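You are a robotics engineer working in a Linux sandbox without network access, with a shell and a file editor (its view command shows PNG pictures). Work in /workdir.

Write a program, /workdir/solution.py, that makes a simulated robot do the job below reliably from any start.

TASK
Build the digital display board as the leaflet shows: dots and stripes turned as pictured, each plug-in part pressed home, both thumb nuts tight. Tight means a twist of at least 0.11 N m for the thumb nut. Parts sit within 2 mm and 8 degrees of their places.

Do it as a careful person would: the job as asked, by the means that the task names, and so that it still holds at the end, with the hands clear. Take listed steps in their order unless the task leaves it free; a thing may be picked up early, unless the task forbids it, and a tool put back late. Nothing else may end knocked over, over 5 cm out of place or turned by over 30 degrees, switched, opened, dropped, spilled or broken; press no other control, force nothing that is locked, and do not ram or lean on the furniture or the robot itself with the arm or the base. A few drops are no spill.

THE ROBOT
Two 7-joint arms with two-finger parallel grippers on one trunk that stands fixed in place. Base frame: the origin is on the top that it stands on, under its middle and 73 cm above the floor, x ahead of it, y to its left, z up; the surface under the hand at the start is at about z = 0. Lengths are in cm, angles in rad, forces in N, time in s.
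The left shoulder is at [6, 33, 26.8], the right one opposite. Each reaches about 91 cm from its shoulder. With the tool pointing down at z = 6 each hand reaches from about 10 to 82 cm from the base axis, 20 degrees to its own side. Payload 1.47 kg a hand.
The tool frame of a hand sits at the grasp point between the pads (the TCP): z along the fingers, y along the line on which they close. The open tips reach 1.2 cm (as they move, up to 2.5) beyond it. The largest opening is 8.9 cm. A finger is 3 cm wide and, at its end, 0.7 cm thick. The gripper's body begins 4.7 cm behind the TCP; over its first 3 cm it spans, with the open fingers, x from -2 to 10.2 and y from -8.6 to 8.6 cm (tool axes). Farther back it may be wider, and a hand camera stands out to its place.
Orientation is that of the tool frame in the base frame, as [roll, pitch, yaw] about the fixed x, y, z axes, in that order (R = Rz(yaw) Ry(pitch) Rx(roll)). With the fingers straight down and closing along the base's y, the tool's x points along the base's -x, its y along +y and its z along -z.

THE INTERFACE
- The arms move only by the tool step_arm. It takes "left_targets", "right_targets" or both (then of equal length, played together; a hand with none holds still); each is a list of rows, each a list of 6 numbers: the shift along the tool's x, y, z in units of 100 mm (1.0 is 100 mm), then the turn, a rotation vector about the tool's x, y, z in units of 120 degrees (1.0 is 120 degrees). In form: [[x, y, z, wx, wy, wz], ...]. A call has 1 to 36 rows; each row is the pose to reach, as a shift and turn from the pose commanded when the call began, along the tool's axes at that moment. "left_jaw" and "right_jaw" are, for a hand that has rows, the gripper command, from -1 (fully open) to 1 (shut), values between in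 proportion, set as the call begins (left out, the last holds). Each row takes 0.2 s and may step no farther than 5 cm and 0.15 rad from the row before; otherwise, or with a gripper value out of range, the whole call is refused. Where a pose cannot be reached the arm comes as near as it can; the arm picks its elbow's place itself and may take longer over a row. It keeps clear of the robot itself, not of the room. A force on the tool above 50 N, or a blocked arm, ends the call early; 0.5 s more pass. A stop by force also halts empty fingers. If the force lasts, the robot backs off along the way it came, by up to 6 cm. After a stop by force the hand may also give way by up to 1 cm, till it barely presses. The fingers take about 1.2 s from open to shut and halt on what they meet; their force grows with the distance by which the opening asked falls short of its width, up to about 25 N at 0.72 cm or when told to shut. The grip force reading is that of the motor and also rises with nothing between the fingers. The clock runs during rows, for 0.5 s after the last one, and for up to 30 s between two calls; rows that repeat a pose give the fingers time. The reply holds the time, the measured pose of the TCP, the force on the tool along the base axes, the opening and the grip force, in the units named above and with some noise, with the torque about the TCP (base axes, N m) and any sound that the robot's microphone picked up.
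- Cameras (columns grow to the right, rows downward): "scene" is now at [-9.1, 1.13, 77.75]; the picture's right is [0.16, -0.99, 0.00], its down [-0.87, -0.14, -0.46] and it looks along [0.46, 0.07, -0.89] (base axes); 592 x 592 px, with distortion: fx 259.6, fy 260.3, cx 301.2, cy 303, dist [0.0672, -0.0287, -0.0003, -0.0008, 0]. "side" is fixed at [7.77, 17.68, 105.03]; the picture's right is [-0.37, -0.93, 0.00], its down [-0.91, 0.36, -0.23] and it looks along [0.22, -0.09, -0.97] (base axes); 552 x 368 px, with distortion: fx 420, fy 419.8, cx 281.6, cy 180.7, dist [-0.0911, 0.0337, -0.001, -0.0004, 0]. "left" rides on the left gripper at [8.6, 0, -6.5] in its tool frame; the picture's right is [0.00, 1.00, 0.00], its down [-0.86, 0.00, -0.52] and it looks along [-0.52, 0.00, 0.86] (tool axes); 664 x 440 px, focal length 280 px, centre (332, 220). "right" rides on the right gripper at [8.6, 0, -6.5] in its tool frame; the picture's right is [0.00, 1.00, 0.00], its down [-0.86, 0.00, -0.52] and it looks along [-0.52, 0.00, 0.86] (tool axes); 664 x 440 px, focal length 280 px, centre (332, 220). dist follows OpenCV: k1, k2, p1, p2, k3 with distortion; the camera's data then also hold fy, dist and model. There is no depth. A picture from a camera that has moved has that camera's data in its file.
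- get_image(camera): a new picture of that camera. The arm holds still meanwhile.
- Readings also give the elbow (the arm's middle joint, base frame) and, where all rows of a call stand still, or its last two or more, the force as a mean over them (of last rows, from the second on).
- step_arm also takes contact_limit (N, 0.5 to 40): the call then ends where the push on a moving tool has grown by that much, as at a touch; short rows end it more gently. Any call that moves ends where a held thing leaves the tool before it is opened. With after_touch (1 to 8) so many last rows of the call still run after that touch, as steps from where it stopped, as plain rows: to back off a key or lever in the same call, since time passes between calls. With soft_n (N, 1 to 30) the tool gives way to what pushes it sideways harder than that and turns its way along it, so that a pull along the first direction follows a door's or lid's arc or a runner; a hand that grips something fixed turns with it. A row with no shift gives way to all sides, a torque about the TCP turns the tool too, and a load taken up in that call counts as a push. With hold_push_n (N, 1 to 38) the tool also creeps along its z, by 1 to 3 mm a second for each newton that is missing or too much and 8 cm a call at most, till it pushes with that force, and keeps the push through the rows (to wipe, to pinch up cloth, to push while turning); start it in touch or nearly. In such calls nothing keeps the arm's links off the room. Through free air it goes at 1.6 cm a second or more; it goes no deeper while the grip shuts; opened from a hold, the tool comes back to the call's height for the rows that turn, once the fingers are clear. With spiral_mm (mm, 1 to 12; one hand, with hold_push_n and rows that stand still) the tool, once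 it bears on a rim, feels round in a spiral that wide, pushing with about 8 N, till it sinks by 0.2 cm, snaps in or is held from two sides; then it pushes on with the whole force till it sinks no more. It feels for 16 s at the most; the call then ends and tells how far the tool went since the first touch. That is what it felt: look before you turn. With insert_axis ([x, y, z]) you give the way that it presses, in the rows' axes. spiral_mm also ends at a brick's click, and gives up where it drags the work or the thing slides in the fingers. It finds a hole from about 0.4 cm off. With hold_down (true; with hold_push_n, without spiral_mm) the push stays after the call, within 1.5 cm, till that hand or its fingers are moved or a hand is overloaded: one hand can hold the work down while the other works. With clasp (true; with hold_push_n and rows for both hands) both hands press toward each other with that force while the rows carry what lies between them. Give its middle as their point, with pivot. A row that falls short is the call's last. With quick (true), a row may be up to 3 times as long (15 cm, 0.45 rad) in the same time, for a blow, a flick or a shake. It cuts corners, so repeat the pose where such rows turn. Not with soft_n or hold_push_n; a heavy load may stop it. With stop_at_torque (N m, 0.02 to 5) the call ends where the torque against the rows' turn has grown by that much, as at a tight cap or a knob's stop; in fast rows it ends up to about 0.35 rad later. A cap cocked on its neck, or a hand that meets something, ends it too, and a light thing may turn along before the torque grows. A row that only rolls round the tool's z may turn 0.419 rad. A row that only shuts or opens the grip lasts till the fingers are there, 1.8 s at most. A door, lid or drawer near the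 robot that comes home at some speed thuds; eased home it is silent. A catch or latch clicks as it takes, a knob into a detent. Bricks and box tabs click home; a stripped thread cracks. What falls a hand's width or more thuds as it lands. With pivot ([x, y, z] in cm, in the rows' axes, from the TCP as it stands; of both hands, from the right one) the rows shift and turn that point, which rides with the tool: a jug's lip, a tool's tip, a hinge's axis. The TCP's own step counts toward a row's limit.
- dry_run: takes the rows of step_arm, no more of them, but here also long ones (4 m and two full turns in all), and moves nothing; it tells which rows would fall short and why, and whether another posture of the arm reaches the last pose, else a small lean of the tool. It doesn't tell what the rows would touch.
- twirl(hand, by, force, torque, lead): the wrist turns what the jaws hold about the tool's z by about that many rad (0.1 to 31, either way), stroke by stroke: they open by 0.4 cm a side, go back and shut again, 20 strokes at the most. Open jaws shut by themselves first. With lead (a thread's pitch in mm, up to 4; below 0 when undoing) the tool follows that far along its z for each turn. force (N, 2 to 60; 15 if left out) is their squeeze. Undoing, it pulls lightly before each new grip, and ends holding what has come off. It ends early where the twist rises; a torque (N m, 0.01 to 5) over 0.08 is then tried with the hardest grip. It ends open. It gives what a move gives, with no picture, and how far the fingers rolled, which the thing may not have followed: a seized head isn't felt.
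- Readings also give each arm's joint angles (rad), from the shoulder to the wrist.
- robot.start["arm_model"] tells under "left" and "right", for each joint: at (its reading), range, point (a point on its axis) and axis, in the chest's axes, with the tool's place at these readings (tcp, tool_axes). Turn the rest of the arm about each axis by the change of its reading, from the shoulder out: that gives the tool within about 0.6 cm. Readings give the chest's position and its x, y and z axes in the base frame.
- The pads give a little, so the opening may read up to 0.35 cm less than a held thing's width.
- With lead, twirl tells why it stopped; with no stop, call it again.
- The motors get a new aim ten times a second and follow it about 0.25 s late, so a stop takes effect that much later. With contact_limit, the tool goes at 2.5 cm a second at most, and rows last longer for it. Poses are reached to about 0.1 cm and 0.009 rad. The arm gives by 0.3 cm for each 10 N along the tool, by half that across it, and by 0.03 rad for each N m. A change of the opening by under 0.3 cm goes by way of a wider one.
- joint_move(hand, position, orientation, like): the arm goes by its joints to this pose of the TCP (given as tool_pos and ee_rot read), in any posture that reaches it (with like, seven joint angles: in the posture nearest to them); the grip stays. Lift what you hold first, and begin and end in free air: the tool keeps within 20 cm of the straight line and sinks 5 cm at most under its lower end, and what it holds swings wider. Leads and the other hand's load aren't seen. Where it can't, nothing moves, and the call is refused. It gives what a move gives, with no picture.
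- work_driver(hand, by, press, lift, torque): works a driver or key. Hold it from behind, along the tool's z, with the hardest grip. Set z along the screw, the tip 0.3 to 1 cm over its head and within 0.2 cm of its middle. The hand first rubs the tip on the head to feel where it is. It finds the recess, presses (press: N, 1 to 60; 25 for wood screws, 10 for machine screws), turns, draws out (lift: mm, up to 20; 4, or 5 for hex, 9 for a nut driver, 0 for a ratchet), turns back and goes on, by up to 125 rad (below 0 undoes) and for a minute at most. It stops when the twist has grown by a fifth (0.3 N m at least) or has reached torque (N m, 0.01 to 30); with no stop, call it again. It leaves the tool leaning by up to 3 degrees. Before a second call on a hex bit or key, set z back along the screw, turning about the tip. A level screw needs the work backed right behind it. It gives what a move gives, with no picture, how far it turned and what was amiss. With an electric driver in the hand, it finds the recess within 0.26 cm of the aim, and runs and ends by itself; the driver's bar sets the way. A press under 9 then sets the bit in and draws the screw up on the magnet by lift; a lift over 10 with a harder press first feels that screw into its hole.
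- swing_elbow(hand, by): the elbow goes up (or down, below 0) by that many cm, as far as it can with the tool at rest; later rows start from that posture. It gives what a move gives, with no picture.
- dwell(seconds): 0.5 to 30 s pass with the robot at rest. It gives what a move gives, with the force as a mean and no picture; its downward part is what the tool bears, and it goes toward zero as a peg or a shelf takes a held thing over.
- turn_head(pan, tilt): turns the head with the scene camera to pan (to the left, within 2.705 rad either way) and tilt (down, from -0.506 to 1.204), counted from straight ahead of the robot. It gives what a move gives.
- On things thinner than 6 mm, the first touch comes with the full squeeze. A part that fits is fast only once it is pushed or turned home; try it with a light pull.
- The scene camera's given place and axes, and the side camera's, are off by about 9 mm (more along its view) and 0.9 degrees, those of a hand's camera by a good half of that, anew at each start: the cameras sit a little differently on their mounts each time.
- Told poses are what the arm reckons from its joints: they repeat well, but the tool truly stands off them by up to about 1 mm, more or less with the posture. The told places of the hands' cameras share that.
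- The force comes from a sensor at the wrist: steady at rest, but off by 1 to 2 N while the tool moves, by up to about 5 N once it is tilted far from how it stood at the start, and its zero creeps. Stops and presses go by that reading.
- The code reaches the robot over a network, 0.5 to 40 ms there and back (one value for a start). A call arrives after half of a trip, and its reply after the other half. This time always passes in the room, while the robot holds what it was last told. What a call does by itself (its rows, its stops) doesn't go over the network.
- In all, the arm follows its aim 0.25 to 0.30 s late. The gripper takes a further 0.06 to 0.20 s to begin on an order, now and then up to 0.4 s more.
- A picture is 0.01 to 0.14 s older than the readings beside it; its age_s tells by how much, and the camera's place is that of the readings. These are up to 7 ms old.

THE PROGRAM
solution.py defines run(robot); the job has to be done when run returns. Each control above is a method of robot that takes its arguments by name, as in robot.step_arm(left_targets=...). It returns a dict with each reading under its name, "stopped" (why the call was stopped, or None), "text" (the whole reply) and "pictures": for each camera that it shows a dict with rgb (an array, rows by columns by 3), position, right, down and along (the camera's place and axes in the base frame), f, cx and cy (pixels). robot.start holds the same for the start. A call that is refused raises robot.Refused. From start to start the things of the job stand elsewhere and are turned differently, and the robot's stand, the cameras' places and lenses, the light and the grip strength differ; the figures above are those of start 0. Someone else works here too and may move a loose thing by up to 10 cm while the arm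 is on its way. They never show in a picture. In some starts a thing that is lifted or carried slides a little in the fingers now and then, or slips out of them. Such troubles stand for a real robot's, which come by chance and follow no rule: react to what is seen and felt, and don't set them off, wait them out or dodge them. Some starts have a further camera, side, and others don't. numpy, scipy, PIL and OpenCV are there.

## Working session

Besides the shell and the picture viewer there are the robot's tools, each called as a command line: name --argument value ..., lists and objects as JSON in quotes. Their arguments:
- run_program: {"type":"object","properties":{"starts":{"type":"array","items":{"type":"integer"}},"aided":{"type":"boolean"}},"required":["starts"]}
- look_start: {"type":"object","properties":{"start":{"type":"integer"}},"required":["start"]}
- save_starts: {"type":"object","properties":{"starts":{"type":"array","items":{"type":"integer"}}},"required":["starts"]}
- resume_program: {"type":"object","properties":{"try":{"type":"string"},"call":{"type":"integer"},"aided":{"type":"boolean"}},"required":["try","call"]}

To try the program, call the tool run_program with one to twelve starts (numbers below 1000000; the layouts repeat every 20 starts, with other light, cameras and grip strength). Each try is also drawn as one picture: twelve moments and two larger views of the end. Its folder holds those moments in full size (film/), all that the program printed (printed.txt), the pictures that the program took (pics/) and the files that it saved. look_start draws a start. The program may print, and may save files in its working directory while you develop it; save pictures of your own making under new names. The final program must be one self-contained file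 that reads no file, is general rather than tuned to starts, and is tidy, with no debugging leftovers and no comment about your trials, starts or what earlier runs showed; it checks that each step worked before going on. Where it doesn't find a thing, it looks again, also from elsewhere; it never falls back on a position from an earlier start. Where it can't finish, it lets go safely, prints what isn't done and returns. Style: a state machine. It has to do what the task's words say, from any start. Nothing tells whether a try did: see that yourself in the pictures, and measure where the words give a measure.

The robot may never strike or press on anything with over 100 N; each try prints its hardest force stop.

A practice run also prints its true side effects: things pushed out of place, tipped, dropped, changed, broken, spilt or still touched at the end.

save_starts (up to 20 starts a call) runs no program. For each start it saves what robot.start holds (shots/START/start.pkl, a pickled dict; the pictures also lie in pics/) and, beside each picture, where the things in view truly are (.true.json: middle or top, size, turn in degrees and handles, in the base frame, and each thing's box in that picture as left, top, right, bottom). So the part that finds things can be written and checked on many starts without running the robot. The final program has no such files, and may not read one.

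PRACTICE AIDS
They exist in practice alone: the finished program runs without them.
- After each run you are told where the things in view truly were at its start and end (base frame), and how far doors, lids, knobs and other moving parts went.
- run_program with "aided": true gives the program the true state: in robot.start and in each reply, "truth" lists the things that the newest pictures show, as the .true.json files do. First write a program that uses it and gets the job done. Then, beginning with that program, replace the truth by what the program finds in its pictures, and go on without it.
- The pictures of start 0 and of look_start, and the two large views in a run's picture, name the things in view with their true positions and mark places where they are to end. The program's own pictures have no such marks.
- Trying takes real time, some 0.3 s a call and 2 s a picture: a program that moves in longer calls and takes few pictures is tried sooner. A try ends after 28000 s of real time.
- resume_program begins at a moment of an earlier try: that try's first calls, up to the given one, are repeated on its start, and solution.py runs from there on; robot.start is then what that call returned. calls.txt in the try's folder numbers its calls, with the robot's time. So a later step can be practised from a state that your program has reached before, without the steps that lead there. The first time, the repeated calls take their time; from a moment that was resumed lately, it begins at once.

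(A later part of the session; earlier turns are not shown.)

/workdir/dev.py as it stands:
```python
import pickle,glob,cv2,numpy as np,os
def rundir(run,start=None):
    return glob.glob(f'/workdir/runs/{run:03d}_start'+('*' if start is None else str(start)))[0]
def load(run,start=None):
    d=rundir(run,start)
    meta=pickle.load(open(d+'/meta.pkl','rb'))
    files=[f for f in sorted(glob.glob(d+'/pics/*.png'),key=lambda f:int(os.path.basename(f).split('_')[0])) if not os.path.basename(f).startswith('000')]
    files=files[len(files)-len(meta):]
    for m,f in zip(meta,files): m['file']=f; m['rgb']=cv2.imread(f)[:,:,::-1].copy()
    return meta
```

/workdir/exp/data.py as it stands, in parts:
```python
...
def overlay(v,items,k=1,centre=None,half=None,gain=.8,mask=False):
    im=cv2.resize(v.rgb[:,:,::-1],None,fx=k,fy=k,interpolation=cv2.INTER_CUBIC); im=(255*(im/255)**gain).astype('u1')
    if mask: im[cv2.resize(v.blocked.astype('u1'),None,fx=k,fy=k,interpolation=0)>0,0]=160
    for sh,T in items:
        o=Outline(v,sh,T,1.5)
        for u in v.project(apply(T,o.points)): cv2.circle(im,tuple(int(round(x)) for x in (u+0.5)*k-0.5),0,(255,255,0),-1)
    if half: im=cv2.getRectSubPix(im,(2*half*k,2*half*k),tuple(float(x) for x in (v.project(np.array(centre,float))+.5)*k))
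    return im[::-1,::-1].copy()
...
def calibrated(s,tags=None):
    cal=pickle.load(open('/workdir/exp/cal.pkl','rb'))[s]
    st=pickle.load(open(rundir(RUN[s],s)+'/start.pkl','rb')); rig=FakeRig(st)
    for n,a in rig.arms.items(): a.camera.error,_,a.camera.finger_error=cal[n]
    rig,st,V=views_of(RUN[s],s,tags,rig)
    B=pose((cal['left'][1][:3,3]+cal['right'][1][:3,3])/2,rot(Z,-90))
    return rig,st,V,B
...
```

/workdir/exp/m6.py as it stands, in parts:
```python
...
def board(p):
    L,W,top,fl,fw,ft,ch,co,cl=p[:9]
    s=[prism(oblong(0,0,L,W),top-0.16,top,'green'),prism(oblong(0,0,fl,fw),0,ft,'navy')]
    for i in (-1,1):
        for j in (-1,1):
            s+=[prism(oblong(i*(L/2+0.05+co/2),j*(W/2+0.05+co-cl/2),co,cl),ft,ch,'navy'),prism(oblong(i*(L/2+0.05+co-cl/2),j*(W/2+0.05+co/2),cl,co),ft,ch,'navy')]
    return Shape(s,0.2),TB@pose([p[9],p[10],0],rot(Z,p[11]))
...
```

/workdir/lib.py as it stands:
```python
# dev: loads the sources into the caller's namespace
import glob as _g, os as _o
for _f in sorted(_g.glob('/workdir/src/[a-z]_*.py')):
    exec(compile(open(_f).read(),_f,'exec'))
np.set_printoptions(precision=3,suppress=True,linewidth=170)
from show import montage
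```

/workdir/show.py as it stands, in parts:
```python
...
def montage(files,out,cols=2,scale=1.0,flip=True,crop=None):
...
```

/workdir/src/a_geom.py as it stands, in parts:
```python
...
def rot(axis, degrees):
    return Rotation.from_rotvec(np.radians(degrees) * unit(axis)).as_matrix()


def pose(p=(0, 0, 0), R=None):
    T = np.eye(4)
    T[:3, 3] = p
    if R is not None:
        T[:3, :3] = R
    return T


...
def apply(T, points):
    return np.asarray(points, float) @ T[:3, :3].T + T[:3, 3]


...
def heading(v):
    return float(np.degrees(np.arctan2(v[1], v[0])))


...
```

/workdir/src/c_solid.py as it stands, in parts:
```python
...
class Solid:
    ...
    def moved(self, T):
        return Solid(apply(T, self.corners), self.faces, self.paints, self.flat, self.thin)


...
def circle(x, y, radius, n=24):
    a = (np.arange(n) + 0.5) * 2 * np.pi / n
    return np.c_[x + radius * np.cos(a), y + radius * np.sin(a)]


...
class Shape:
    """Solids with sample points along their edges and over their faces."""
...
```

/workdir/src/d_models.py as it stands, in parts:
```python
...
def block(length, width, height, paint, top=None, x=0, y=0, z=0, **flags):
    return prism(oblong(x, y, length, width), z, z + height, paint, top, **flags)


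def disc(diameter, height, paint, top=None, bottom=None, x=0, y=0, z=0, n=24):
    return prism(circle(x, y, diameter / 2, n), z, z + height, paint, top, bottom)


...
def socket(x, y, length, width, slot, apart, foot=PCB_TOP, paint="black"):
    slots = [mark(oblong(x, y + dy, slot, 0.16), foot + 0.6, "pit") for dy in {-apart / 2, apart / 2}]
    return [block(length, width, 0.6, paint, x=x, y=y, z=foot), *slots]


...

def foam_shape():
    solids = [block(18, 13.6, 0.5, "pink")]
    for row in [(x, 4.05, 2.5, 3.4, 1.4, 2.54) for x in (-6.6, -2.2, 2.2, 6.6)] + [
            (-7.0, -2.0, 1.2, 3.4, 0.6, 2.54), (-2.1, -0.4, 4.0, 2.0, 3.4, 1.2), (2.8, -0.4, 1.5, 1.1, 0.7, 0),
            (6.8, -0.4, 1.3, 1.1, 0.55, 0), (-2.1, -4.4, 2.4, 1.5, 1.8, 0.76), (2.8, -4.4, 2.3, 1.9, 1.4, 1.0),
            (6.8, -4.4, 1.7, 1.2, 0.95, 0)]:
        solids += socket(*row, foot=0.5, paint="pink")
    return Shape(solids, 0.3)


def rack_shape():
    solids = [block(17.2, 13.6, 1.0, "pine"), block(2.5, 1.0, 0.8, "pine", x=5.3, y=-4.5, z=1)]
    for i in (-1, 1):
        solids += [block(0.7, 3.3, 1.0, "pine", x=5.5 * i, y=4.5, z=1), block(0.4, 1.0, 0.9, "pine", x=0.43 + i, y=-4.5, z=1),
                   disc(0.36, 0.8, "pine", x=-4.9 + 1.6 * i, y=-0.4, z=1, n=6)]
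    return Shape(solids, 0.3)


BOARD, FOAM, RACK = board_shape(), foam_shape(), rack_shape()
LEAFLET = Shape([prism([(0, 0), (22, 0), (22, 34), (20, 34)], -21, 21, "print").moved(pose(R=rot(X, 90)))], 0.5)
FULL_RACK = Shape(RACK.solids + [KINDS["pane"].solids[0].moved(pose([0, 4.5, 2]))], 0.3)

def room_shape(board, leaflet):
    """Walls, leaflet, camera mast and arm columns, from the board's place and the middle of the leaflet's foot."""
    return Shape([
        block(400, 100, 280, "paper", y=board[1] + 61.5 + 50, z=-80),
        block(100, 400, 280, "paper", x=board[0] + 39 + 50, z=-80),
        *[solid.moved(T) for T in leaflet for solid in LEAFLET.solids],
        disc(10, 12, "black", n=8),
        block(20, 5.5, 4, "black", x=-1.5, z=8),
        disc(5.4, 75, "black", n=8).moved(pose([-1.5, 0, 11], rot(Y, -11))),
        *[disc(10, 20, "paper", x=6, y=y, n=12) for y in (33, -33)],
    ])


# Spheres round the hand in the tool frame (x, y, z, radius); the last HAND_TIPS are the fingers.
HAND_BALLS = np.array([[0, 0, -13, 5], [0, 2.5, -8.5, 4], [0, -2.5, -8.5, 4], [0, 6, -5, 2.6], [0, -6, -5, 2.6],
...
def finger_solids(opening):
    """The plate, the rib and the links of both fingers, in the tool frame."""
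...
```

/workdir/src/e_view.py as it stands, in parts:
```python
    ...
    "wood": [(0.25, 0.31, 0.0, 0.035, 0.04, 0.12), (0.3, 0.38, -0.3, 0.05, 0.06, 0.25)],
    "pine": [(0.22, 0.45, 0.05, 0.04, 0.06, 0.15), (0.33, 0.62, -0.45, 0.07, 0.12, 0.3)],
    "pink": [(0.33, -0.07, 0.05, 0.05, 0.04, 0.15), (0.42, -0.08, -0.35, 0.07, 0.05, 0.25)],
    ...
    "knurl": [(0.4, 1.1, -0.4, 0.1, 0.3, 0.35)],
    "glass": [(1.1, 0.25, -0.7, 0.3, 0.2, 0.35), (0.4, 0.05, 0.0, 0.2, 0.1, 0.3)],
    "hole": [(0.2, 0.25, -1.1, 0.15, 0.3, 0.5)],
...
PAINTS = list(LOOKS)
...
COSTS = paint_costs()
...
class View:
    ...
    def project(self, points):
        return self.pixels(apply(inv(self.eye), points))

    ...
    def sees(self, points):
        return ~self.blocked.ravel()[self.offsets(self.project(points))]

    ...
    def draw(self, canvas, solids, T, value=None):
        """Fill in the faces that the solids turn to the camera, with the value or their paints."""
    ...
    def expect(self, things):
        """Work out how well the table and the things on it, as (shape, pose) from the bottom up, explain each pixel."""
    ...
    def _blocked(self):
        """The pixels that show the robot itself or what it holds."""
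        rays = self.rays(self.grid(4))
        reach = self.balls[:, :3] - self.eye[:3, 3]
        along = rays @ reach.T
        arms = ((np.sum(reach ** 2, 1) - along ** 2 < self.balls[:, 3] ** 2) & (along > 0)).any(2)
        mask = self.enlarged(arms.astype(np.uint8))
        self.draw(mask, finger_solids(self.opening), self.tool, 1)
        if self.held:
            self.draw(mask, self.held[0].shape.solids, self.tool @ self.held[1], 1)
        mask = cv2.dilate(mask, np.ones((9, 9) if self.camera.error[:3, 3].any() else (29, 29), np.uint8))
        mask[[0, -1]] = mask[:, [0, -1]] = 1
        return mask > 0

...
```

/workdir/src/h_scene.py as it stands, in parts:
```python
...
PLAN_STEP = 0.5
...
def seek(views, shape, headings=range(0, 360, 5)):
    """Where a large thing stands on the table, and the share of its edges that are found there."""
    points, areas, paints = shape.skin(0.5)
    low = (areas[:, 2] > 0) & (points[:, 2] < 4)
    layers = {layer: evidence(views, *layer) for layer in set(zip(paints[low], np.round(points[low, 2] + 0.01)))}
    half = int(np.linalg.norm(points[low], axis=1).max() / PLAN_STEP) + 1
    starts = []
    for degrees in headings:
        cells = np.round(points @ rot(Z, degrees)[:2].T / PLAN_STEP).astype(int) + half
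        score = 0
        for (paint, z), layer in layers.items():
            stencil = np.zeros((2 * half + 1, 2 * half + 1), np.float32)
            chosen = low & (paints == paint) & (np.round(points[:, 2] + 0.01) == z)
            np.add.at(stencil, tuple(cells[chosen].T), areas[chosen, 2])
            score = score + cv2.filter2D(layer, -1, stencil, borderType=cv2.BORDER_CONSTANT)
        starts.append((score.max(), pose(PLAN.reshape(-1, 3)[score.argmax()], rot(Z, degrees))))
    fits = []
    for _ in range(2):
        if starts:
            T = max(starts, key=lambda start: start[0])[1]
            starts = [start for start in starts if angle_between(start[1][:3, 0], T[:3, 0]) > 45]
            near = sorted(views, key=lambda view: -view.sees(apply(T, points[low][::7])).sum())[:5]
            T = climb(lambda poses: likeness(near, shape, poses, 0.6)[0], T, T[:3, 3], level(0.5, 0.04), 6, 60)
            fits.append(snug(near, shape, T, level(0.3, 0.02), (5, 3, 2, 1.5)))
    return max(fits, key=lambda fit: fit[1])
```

View /workdir/v/m.png

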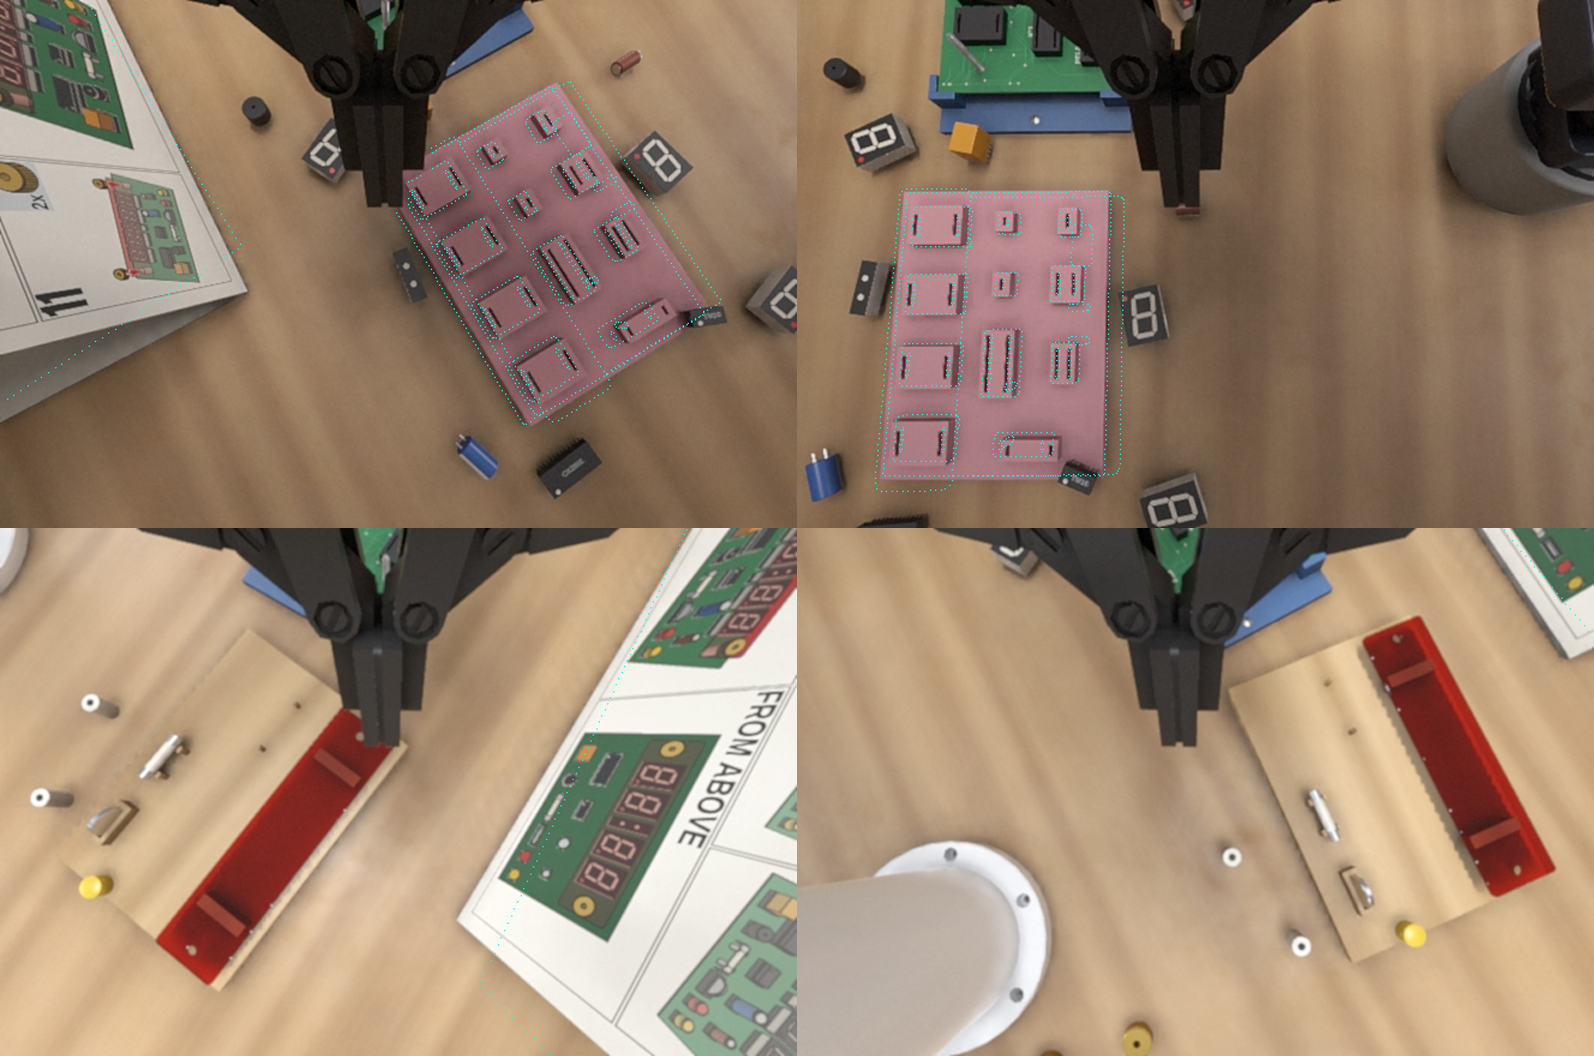

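```bash
cd /workdir; cat > exp/t_fix.py <<'EOF'
from data import *
import sys
for s in map(int,sys.argv[1:]):
    rig,st,V,B=calibrated(s); t=time.time(); G=[(BOARD,B)]; r=[]
    for sh,hs in ((LEAFLET,range(-40,41,4)),(FOAM,range(0,360,5)),(FULL_RACK,range(0,360,5))):
        for v in V: v.expect(G)
        r.append(seek(V,sh,hs)); G.append((sh,r[-1][0]))
    print(s,B[:2,3].round(1),' | '.join(f'{(T[:2,3]-B[:2,3]).round(2)} {heading(T[:3,0]):.1f} f={f:.2f}' for T,f in r),round(time.time()-t,1),flush=True)
    pickle.dump([T for T,f in r],open(f'exp/fix{s}.pkl','wb'))
S=[v for v in V if v.tag=='survey']
montage([overlay(S[i],G[1:]) for i in (1,4,7,10)],'v/m.png',2,1.2,flip=False)
EOF
./py exp/t_fix.py 0 1 2 3 4 5 6 7 8 9 > /tmp/a.txt & ./py exp/t_fix.py 10 11 12 14 15 16 17 18 19 13; wait; cat /tmp/a.txt
cat > exp/or4.py <<'EOF'
from data import *
import sys
def ortho(V,T,z,hx,hy,k=40):
    g=np.stack(np.meshgrid(np.arange(-hx*k,hx*k+1)/k,np.arange(hy*k,-hy*k-1,-1)/k,[z]),-1)[:,:,0]; P=apply(T,g); tot=0; W=0
    for v in V:
        u=v.project(P).astype('f4'); im=cv2.remap(v.rgb.astype('f4'),u,None,cv2.INTER_CUBIC); w=v.sees(P)*(20/np.linalg.norm(P-v.eye[:3,3],axis=2))**4*((v.eye[2,3]-z)/np.linalg.norm(P-v.eye[:3,3],axis=2))**4
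        if w.sum()<10: continue
        im=im/((im.mean(2)*w).sum()/w.sum())*130; tot=tot+im*w[...,None]; W=W+w
    return tot/(W[...,None]+1e-6)
def grid(im,hx,hy,k=40):
    im=np.clip(im,0,255).astype('u1')[:,:,::-1].copy()
    for x in range(-int(hx),int(hx)+1):
        for y in range(-int(hy),int(hy)+1): cv2.circle(im,(int((x+hx)*k),int((hy-y)*k)),1 if x and y else 2,(255,255,0),-1)
    return im
if __name__=='__main__':
    A={}
    for s in (1,4,5,9,11,13,17):
        rig,st,V,B=calibrated(s,['survey']); L,F,R=pickle.load(open(f'exp/fix{s}.pkl','rb'))
        for n,T,z in (('f0',F,.5),('f1',F,1.1),('r0',R,1.0),('r1',R,2.0)): A.setdefault(n,[]).append(ortho(V,T,z,10,8).astype('f2'))
    montage([grid((np.median(a,0).astype('f4')-130)*1.5+130,10,8) for a in A.values()],'v/m.png',2,1,flip=False)
EOF
./py exp/or4.py
```

```text
10 [33.  -7.8] [20.47 -4.39] 1.0 f=0.54 | [ 1.7  25.02] -92.0 f=0.24 | [-36.36  43.73] -79.0 f=0.06 5.3
11 [33.   2.3] [18.49  5.04] -1.7 f=0.29 | [ 1.22 25.23] -90.2 f=0.29 | [-35.   -39.05] -101.7 f=0.07 6.9
12 [23.  -2.7] [17.75  7.41] -1.0 f=0.27 | [ 2.62 25.84] -88.1 f=0.27 | [-22.44  39.04] -153.4 f=0.07 4.8
14 [33.   2.2] [15.46 -2.11] -6.7 f=0.20 | [ 1.27 25.31] -90.3 f=0.33 | [-37.37 -35.36] -109.9 f=0.10 5.0
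15 [28.1 -7.7] [20.44  3.44] -9.0 f=0.22 | [ 0.24 23.86] -91.4 f=0.22 | [-34.48  44.79] -125.7 f=0.08 4.7
16 [22.9 -7.8] [18.86 -3.92] 7.8 f=0.22 | [ 1.4  24.92] -90.6 f=0.27 | [-22.3   46.17] 173.8 f=0.02 4.5
17 [32.9  2.2] [21.32 -1.01] 13.0 f=0.18 | [ 1.49 25.06] -91.8 f=0.24 | [-34.48  34.88] -148.4 f=0.08 4.3
18 [33.1 -7.7] [19.62  0.56] 1.2 f=0.73 | [ 2.81 26.  ] -94.5 f=0.25 | [-37.01  44.19] -85.5 f=0.10 4.5
19 [32.9 -7.8] [19.11  4.15] -3.6 f=0.51 | [ 1.55 24.89] -90.8 f=0.24 | [-36.2   44.67] -88.3 f=0.11 4.6
13 [ 32.9 -12.7] [18.96 -3.23] -2.1 f=0.72 | [ 1.65 24.98] -90.5 f=0.22 | [-32.62  50.68] -162.3 f=0.06 4.1
0 [32.9  2.2] [24.94  5.54] -13.6 f=0.20 | [ 1.39 25.19] -90.6 f=0.27 | [-34.36 -39.87] -21.9 f=0.09 5.2
1 [27.9 -2.8] [22.12 -4.41] -13.4 f=0.19 | [ 1.52 25.27] -89.2 f=0.25 | [-30.46  41.03] -158.2 f=0.04 5.6
2 [23.  -7.8] [17.12 -0.21] 3.7 f=0.29 | [ 1.71 24.8 ] -89.9 f=0.29 | [-25.9  45.6] -145.7 f=0.04 5.4
3 [33.1 -7.8] [19.29 -3.14] -0.3 f=0.32 | [ 0.19 26.71] -92.3 f=0.26 | [-35.28  44.65] -88.1 f=0.12 5.2
4 [33.  -2.7] [19.17 -6.05] 2.0 f=0.52 | [ 0.68 24.48] -94.3 f=0.23 | [-31.96  37.04] -164.7 f=0.08 5.0
5 [33.   2.3] [19.21  3.05] -1.0 f=0.71 | [ 1.32 25.3 ] -89.9 f=0.33 | [-34.68  34.38] -146.5 f=0.09 4.9
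6 [33.  -2.7] [19.98  3.64] -10.6 f=0.30 | [ 1.51 25.28] -90.4 f=0.29 | [-33.48  38.58] -135.3 f=0.07 4.7
7 [22.9 -7.8] [17.27  9.06] 10.2 f=0.20 | [ 1.46 25.27] -90.4 f=0.28 | [-23.01  45.18] -167.7 f=0.05 5.0
8 [32.9 -2.8] [17.7  -2.85] -3.3 f=0.37 | [ 1.32 25.14] -90.2 f=0.32 | [-32.32  37.63] -152.7 f=0.09 4.9
9 [27.9 -2.7] [23.83  9.68] -15.9 f=0.23 | [ 1.34 25.07] -90.0 f=0.26 | [-31.08  41.43] -166.6 f=0.03 4.8
```

View /workdir/v/m.png

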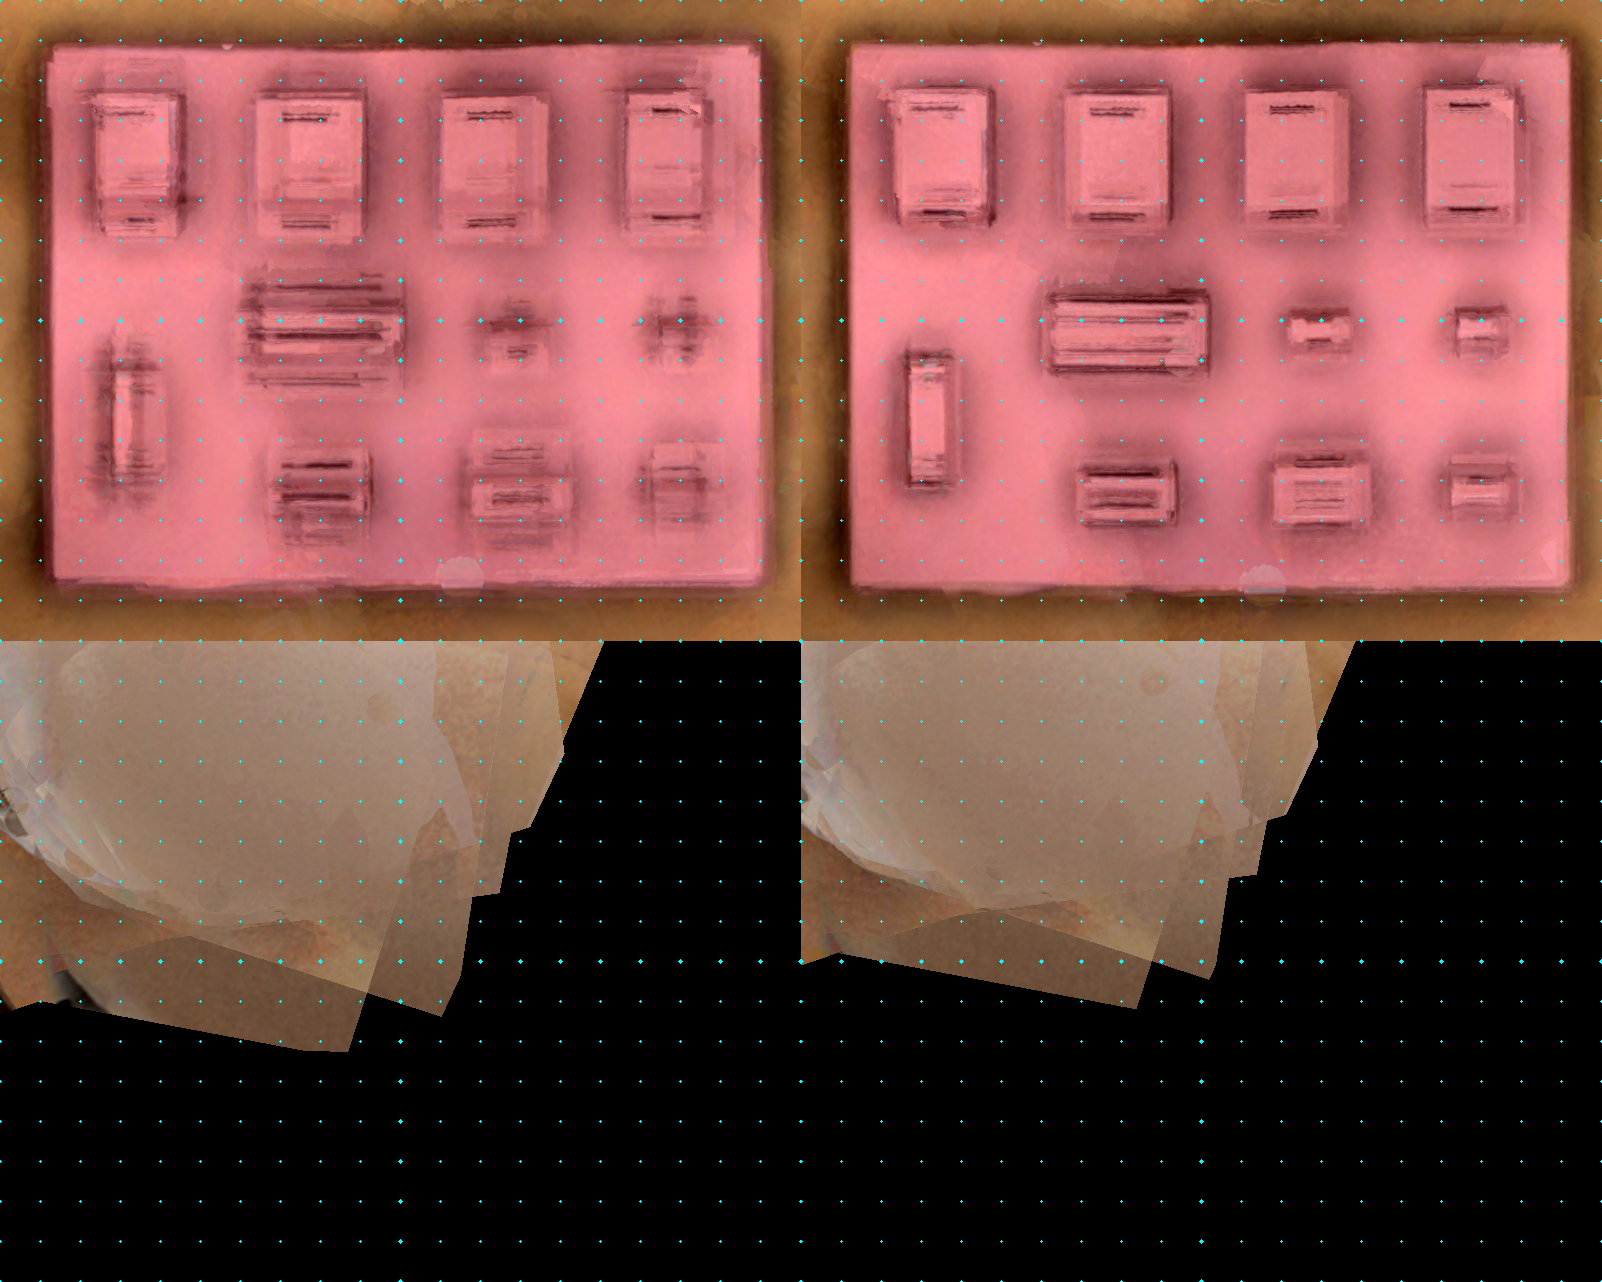

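```bash
cd /workdir; python3 - <<'EOF'
p='src/d_models.py'; s=open(p).read()
old=s[s.index('def foam_shape'):s.index('def rack_shape')]
s=s.replace(old,'''def foam_shape():
    solids = [block(17.9, 13.6, 1.0, "pink")]
    for row in [(x, 4.0, 2.5, 3.4, 1.4, 2.54) for x in (-6.65, -2.15, 2.35, 6.75)] + [
            (-6.9, -2.5, 1.2, 3.4, 0.6, 2.54), (-1.9, -0.3, 4.0, 2.0, 3.4, 1.2), (2.9, -0.3, 1.5, 1.1, 0.7, 0),
            (6.95, -0.3, 1.3, 1.1, 0.55, 0), (-1.9, -4.3, 2.4, 1.5, 1.8, 0.76), (2.9, -4.3, 2.3, 1.9, 1.4, 1.0),
            (6.95, -4.3, 1.7, 1.2, 0.95, 0)]:
        solids += socket(*row, foot=1.0, paint="pink")
    return Shape(solids, 0.3)


''')
old=s[s.index('def room_shape'):s.index('# Spheres round the hand')]
s=s.replace(old,'''# The camera mast and the columns of the arms.
STAND = Shape([disc(10, 12, "black", n=12), block(20, 5.5, 4, "black", x=-1.5, z=8),
               disc(5.4, 75, "black", n=8).moved(pose([-1.5, 0, 11], rot(Y, -11))),
               *[disc(width, height, "paper", x=6, y=y, n=16) for y in (33, -33) for width, height in ((9.6, 20), (12.8, 1.2))]], 0.3)


def room_shape(board, leaflets):
    """What the arms keep clear of, from the board's place and the poses that the leaflet may have."""
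    walls = [block(400, 100, 280, "paper", y=board[1] + 61.5 + 50, z=-80), block(100, 400, 280, "paper", x=board[0] + 39 + 50, z=-80)]
    return Shape(walls + STAND.solids + [solid.moved(T) for T in leaflets for solid in LEAFLET.solids])


''')
open(p,'w').write(s)
p='src/e_view.py'; s=open(p).read()
s=s.replace('''        self.draw(mask, finger_solids(self.opening), self.tool, 1)
''','''        self.draw(mask, STAND.solids, np.eye(4), 1)
        self.draw(mask, finger_solids(self.opening), self.tool, 1)
''')
open(p,'w').write(s)
EOF
cat > exp/q.py <<'EOF'
from data import *
rig,st,V,B=calibrated(9,['survey']); L=pickle.load(open('exp/fix9.pkl','rb'))[0]
out=[]
for i in (1,3,5,7,9):
    v=V[i]; v.expect([(BOARD,B)]); out.append(overlay(v,[],mask=True))
    e=np.stack([v.ground-COSTS[PAINTS.index(p),v.bins] for p in ('print','pine','glass')],-1)
    out.append(np.clip(128+e*20,0,255).astype('u1')[::-1,::-1])
montage(out,'v/m.png',4,.7,flip=False)
EOF
./py exp/q.py
```

```text
(no output)
```

View /workdir/v/m.png

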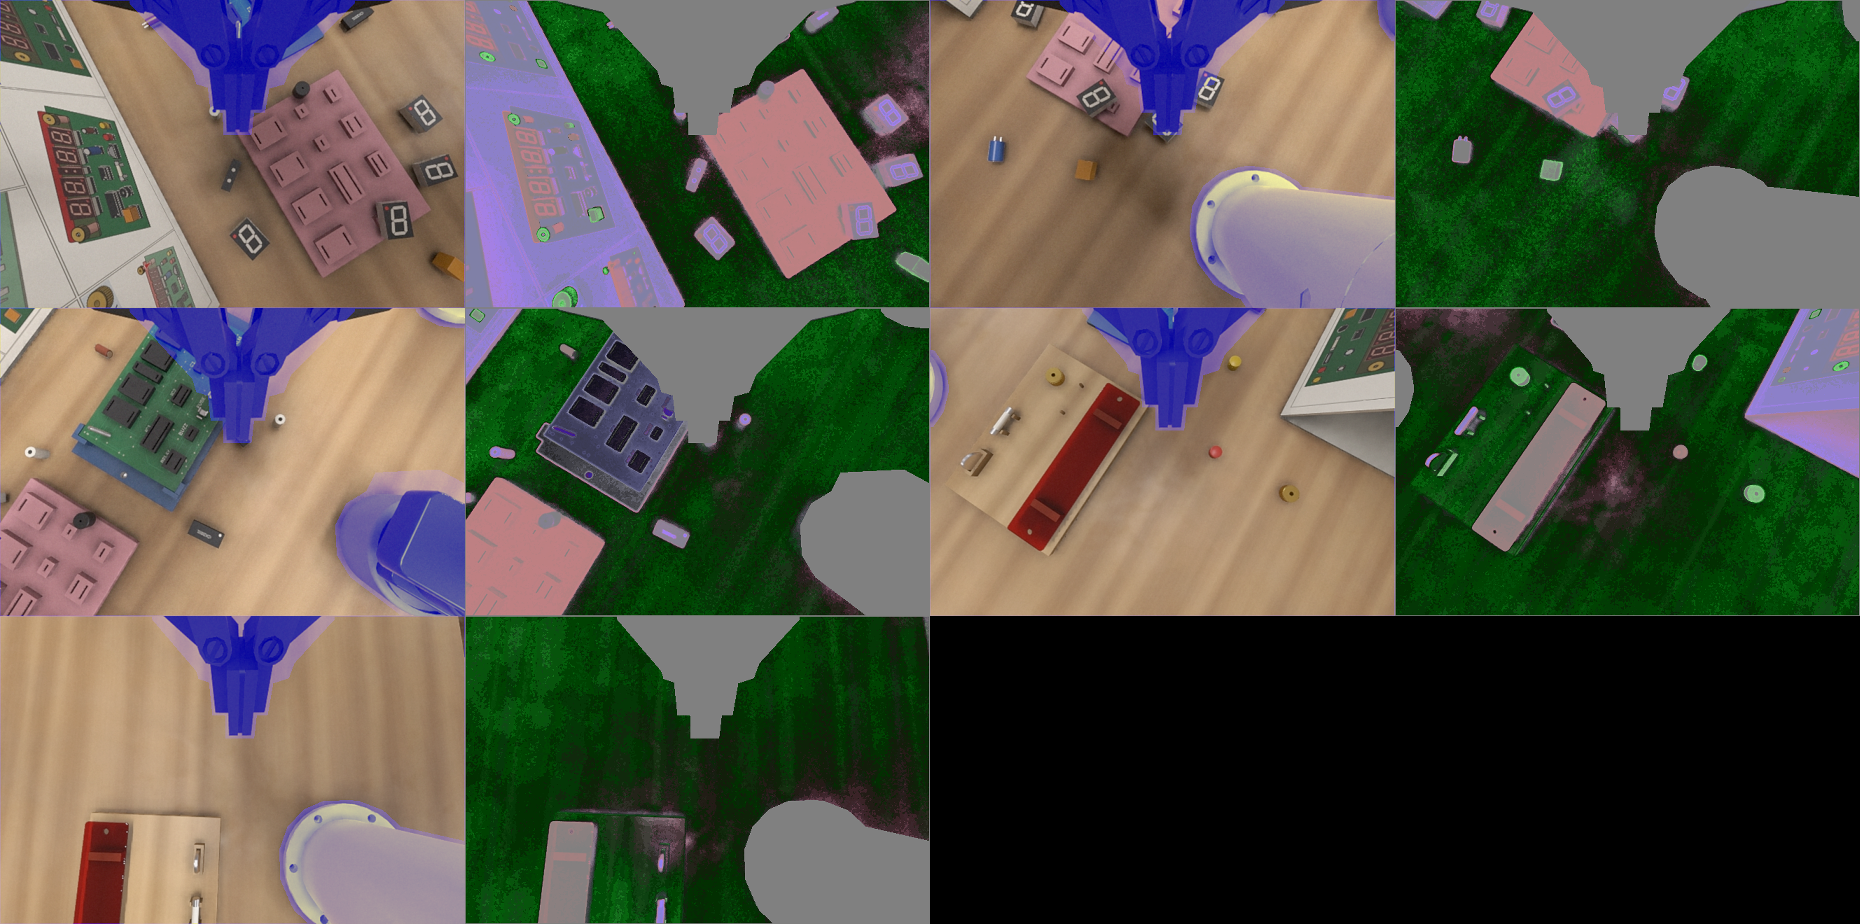

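```bash
cd /workdir; python3 - <<'EOF'
p='src/h_scene.py'; s=open(p).read()
s=s.replace("/ PLAN_STEP) + 1\n","/ PLAN_STEP) + 6\n")
s=s.replace('''            score = score + cv2.filter2D(layer, -1, stencil, borderType=cv2.BORDER_CONSTANT)
''','''            stencil -= 0.8 * cv2.GaussianBlur(stencil, (0, 0), 3)
            score = score + cv2.filter2D(layer, -1, stencil, borderType=cv2.BORDER_CONSTANT)
''')
open(p,'w').write(s)
p='src/e_view.py'; s=open(p).read()
s=s.replace('''"pine": [(0.22, 0.45, 0.05, 0.04, 0.06, 0.15), (0.33, 0.62, -0.45, 0.07, 0.12, 0.3)],''','''"pine": [(0.24, 0.33, 0.03, 0.035, 0.045, 0.12), (0.3, 0.4, -0.35, 0.06, 0.07, 0.3)],''')
s=s.replace('''"glass": [(1.1, 0.25, -0.7, 0.3, 0.2, 0.35), (0.4, 0.05, 0.0, 0.2, 0.1, 0.3)],''','''"glass": [(1.5, 0.1, -1.3, 0.3, 0.12, 0.25), (0.9, 0.25, -0.7, 0.2, 0.15, 0.3)],''')
open(p,'w').write(s)
EOF
./py exp/t_fix.py 0 1 2 3 4 5 6 7 8 9 > /tmp/a.txt & ./py exp/t_fix.py 10 11 12 14 15 16 17 18 19 13; wait; cat /tmp/a.txt; sed -i "s/('f0',F,.5),('f1',F,1.1)/('f0',F,1.),('f1',F,1.6)/" exp/or4.py; ./py exp/or4.py
```

```text
10 [33.  -7.8] [20.47 -4.39] 1.0 f=0.54 | [ 1.62 25.13] -89.8 f=0.52 | [  4.01 -23.28] -105.1 f=0.37 5.7
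11 [33.   2.3] [17.66  3.71] 5.5 f=0.55 | [ 1.38 25.13] -89.7 f=0.49 | [  1.47 -25.47] -89.9 f=0.40 6.3
12 [23.  -2.7] [17.13  7.12] 2.5 f=0.66 | [ 2.57 25.72] -87.8 f=0.53 | [ -0.36 -28.32] -93.8 f=0.31 4.6
14 [33.   2.2] [14.18 -2.02] 1.4 f=0.52 | [ 1.46 25.19] -89.7 f=0.51 | [  0.14 -27.86] -85.5 f=0.41 4.8
15 [28.1 -7.7] [19.04  2.68] -0.8 f=0.42 | [ 0.28 23.7 ] -89.8 f=0.43 | [  2.25 -27.29] -88.9 f=0.34 4.7
16 [22.9 -7.8] [17.11 -3.81] 0.1 f=0.42 | [ 1.42 25.03] -89.8 f=0.52 | [  1.45 -25.51] -89.9 f=0.30 4.5
17 [32.9  2.2] [19.62 -0.15] 2.9 f=0.50 | [ 1.46 25.03] -89.9 f=0.47 | [ -5.73 -29.03] -106.1 f=0.37 5.1
18 [33.1 -7.7] [19.62  0.56] 1.2 f=0.73 | [ 2.7  26.03] -92.3 f=0.57 | [  1.22 -25.55] -90.3 f=0.33 5.3
19 [32.9 -7.8] [19.16  5.31] -3.5 f=0.54 | [ 1.44 25.06] -90.0 f=0.53 | [ -7.61 -25.22] -101.1 f=0.39 5.1
13 [ 32.9 -12.7] [18.97 -3.23] -2.1 f=0.76 | [ 1.49 25.16] -89.9 f=0.49 | [  1.78 -24.8 ] -96.2 f=0.34 5.1
0 [32.9  2.2] [19.83  8.68] -2.5 f=0.71 | [ 1.51 25.04] -90.0 f=0.41 | [  1.47 -25.43] -89.9 f=0.41 5.5
1 [27.9 -2.8] [18.78 -4.64] 0.2 f=0.63 | [ 1.44 25.18] -89.7 f=0.51 | [  1.38 -25.52] -90.0 f=0.40 5.5
2 [23.  -7.8] [16.84 -0.16] 1.6 f=0.83 | [ 1.63 24.99] -90.0 f=0.48 | [  1.33 -25.43] -90.0 f=0.42 4.7
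3 [33.1 -7.8] [18.47 -3.19] -3.9 f=0.61 | [ 0.15 26.72] -91.0 f=0.50 | [ -8.76 -27.91] -93.1 f=0.39 5.2
4 [33.  -2.7] [19.1  -3.91] 1.9 f=0.67 | [ 0.6  24.41] -93.9 f=0.52 | [  3.5  -26.32] -88.2 f=0.34 5.0
5 [33.   2.3] [19.21  3.05] -1.0 f=0.71 | [ 1.4  25.21] -89.6 f=0.55 | [ -7.97 -25.05] -69.3 f=0.43 5.0
6 [33.  -2.7] [18.71  2.86] -3.2 f=0.50 | [ 1.56 25.18] -89.8 f=0.53 | [  1.31 -25.57] -89.8 f=0.40 5.0
7 [22.9 -7.8] [16.11 11.25] -0.8 f=0.45 | [ 1.49 25.12] -89.9 f=0.56 | [  5.18 -28.76] -89.1 f=0.35 5.3
8 [32.9 -2.8] [17.5  -3.93] -2.0 f=0.63 | [ 1.43 25.02] -89.9 f=0.54 | [  0.78 -24.62] -91.0 f=0.37 5.4
9 [27.9 -2.7] [18.72 10.12] -0.4 f=0.62 | [ 1.45 25.11] -89.7 f=0.51 | [ -2.15 -26.14] -92.9 f=0.44 5.3
```

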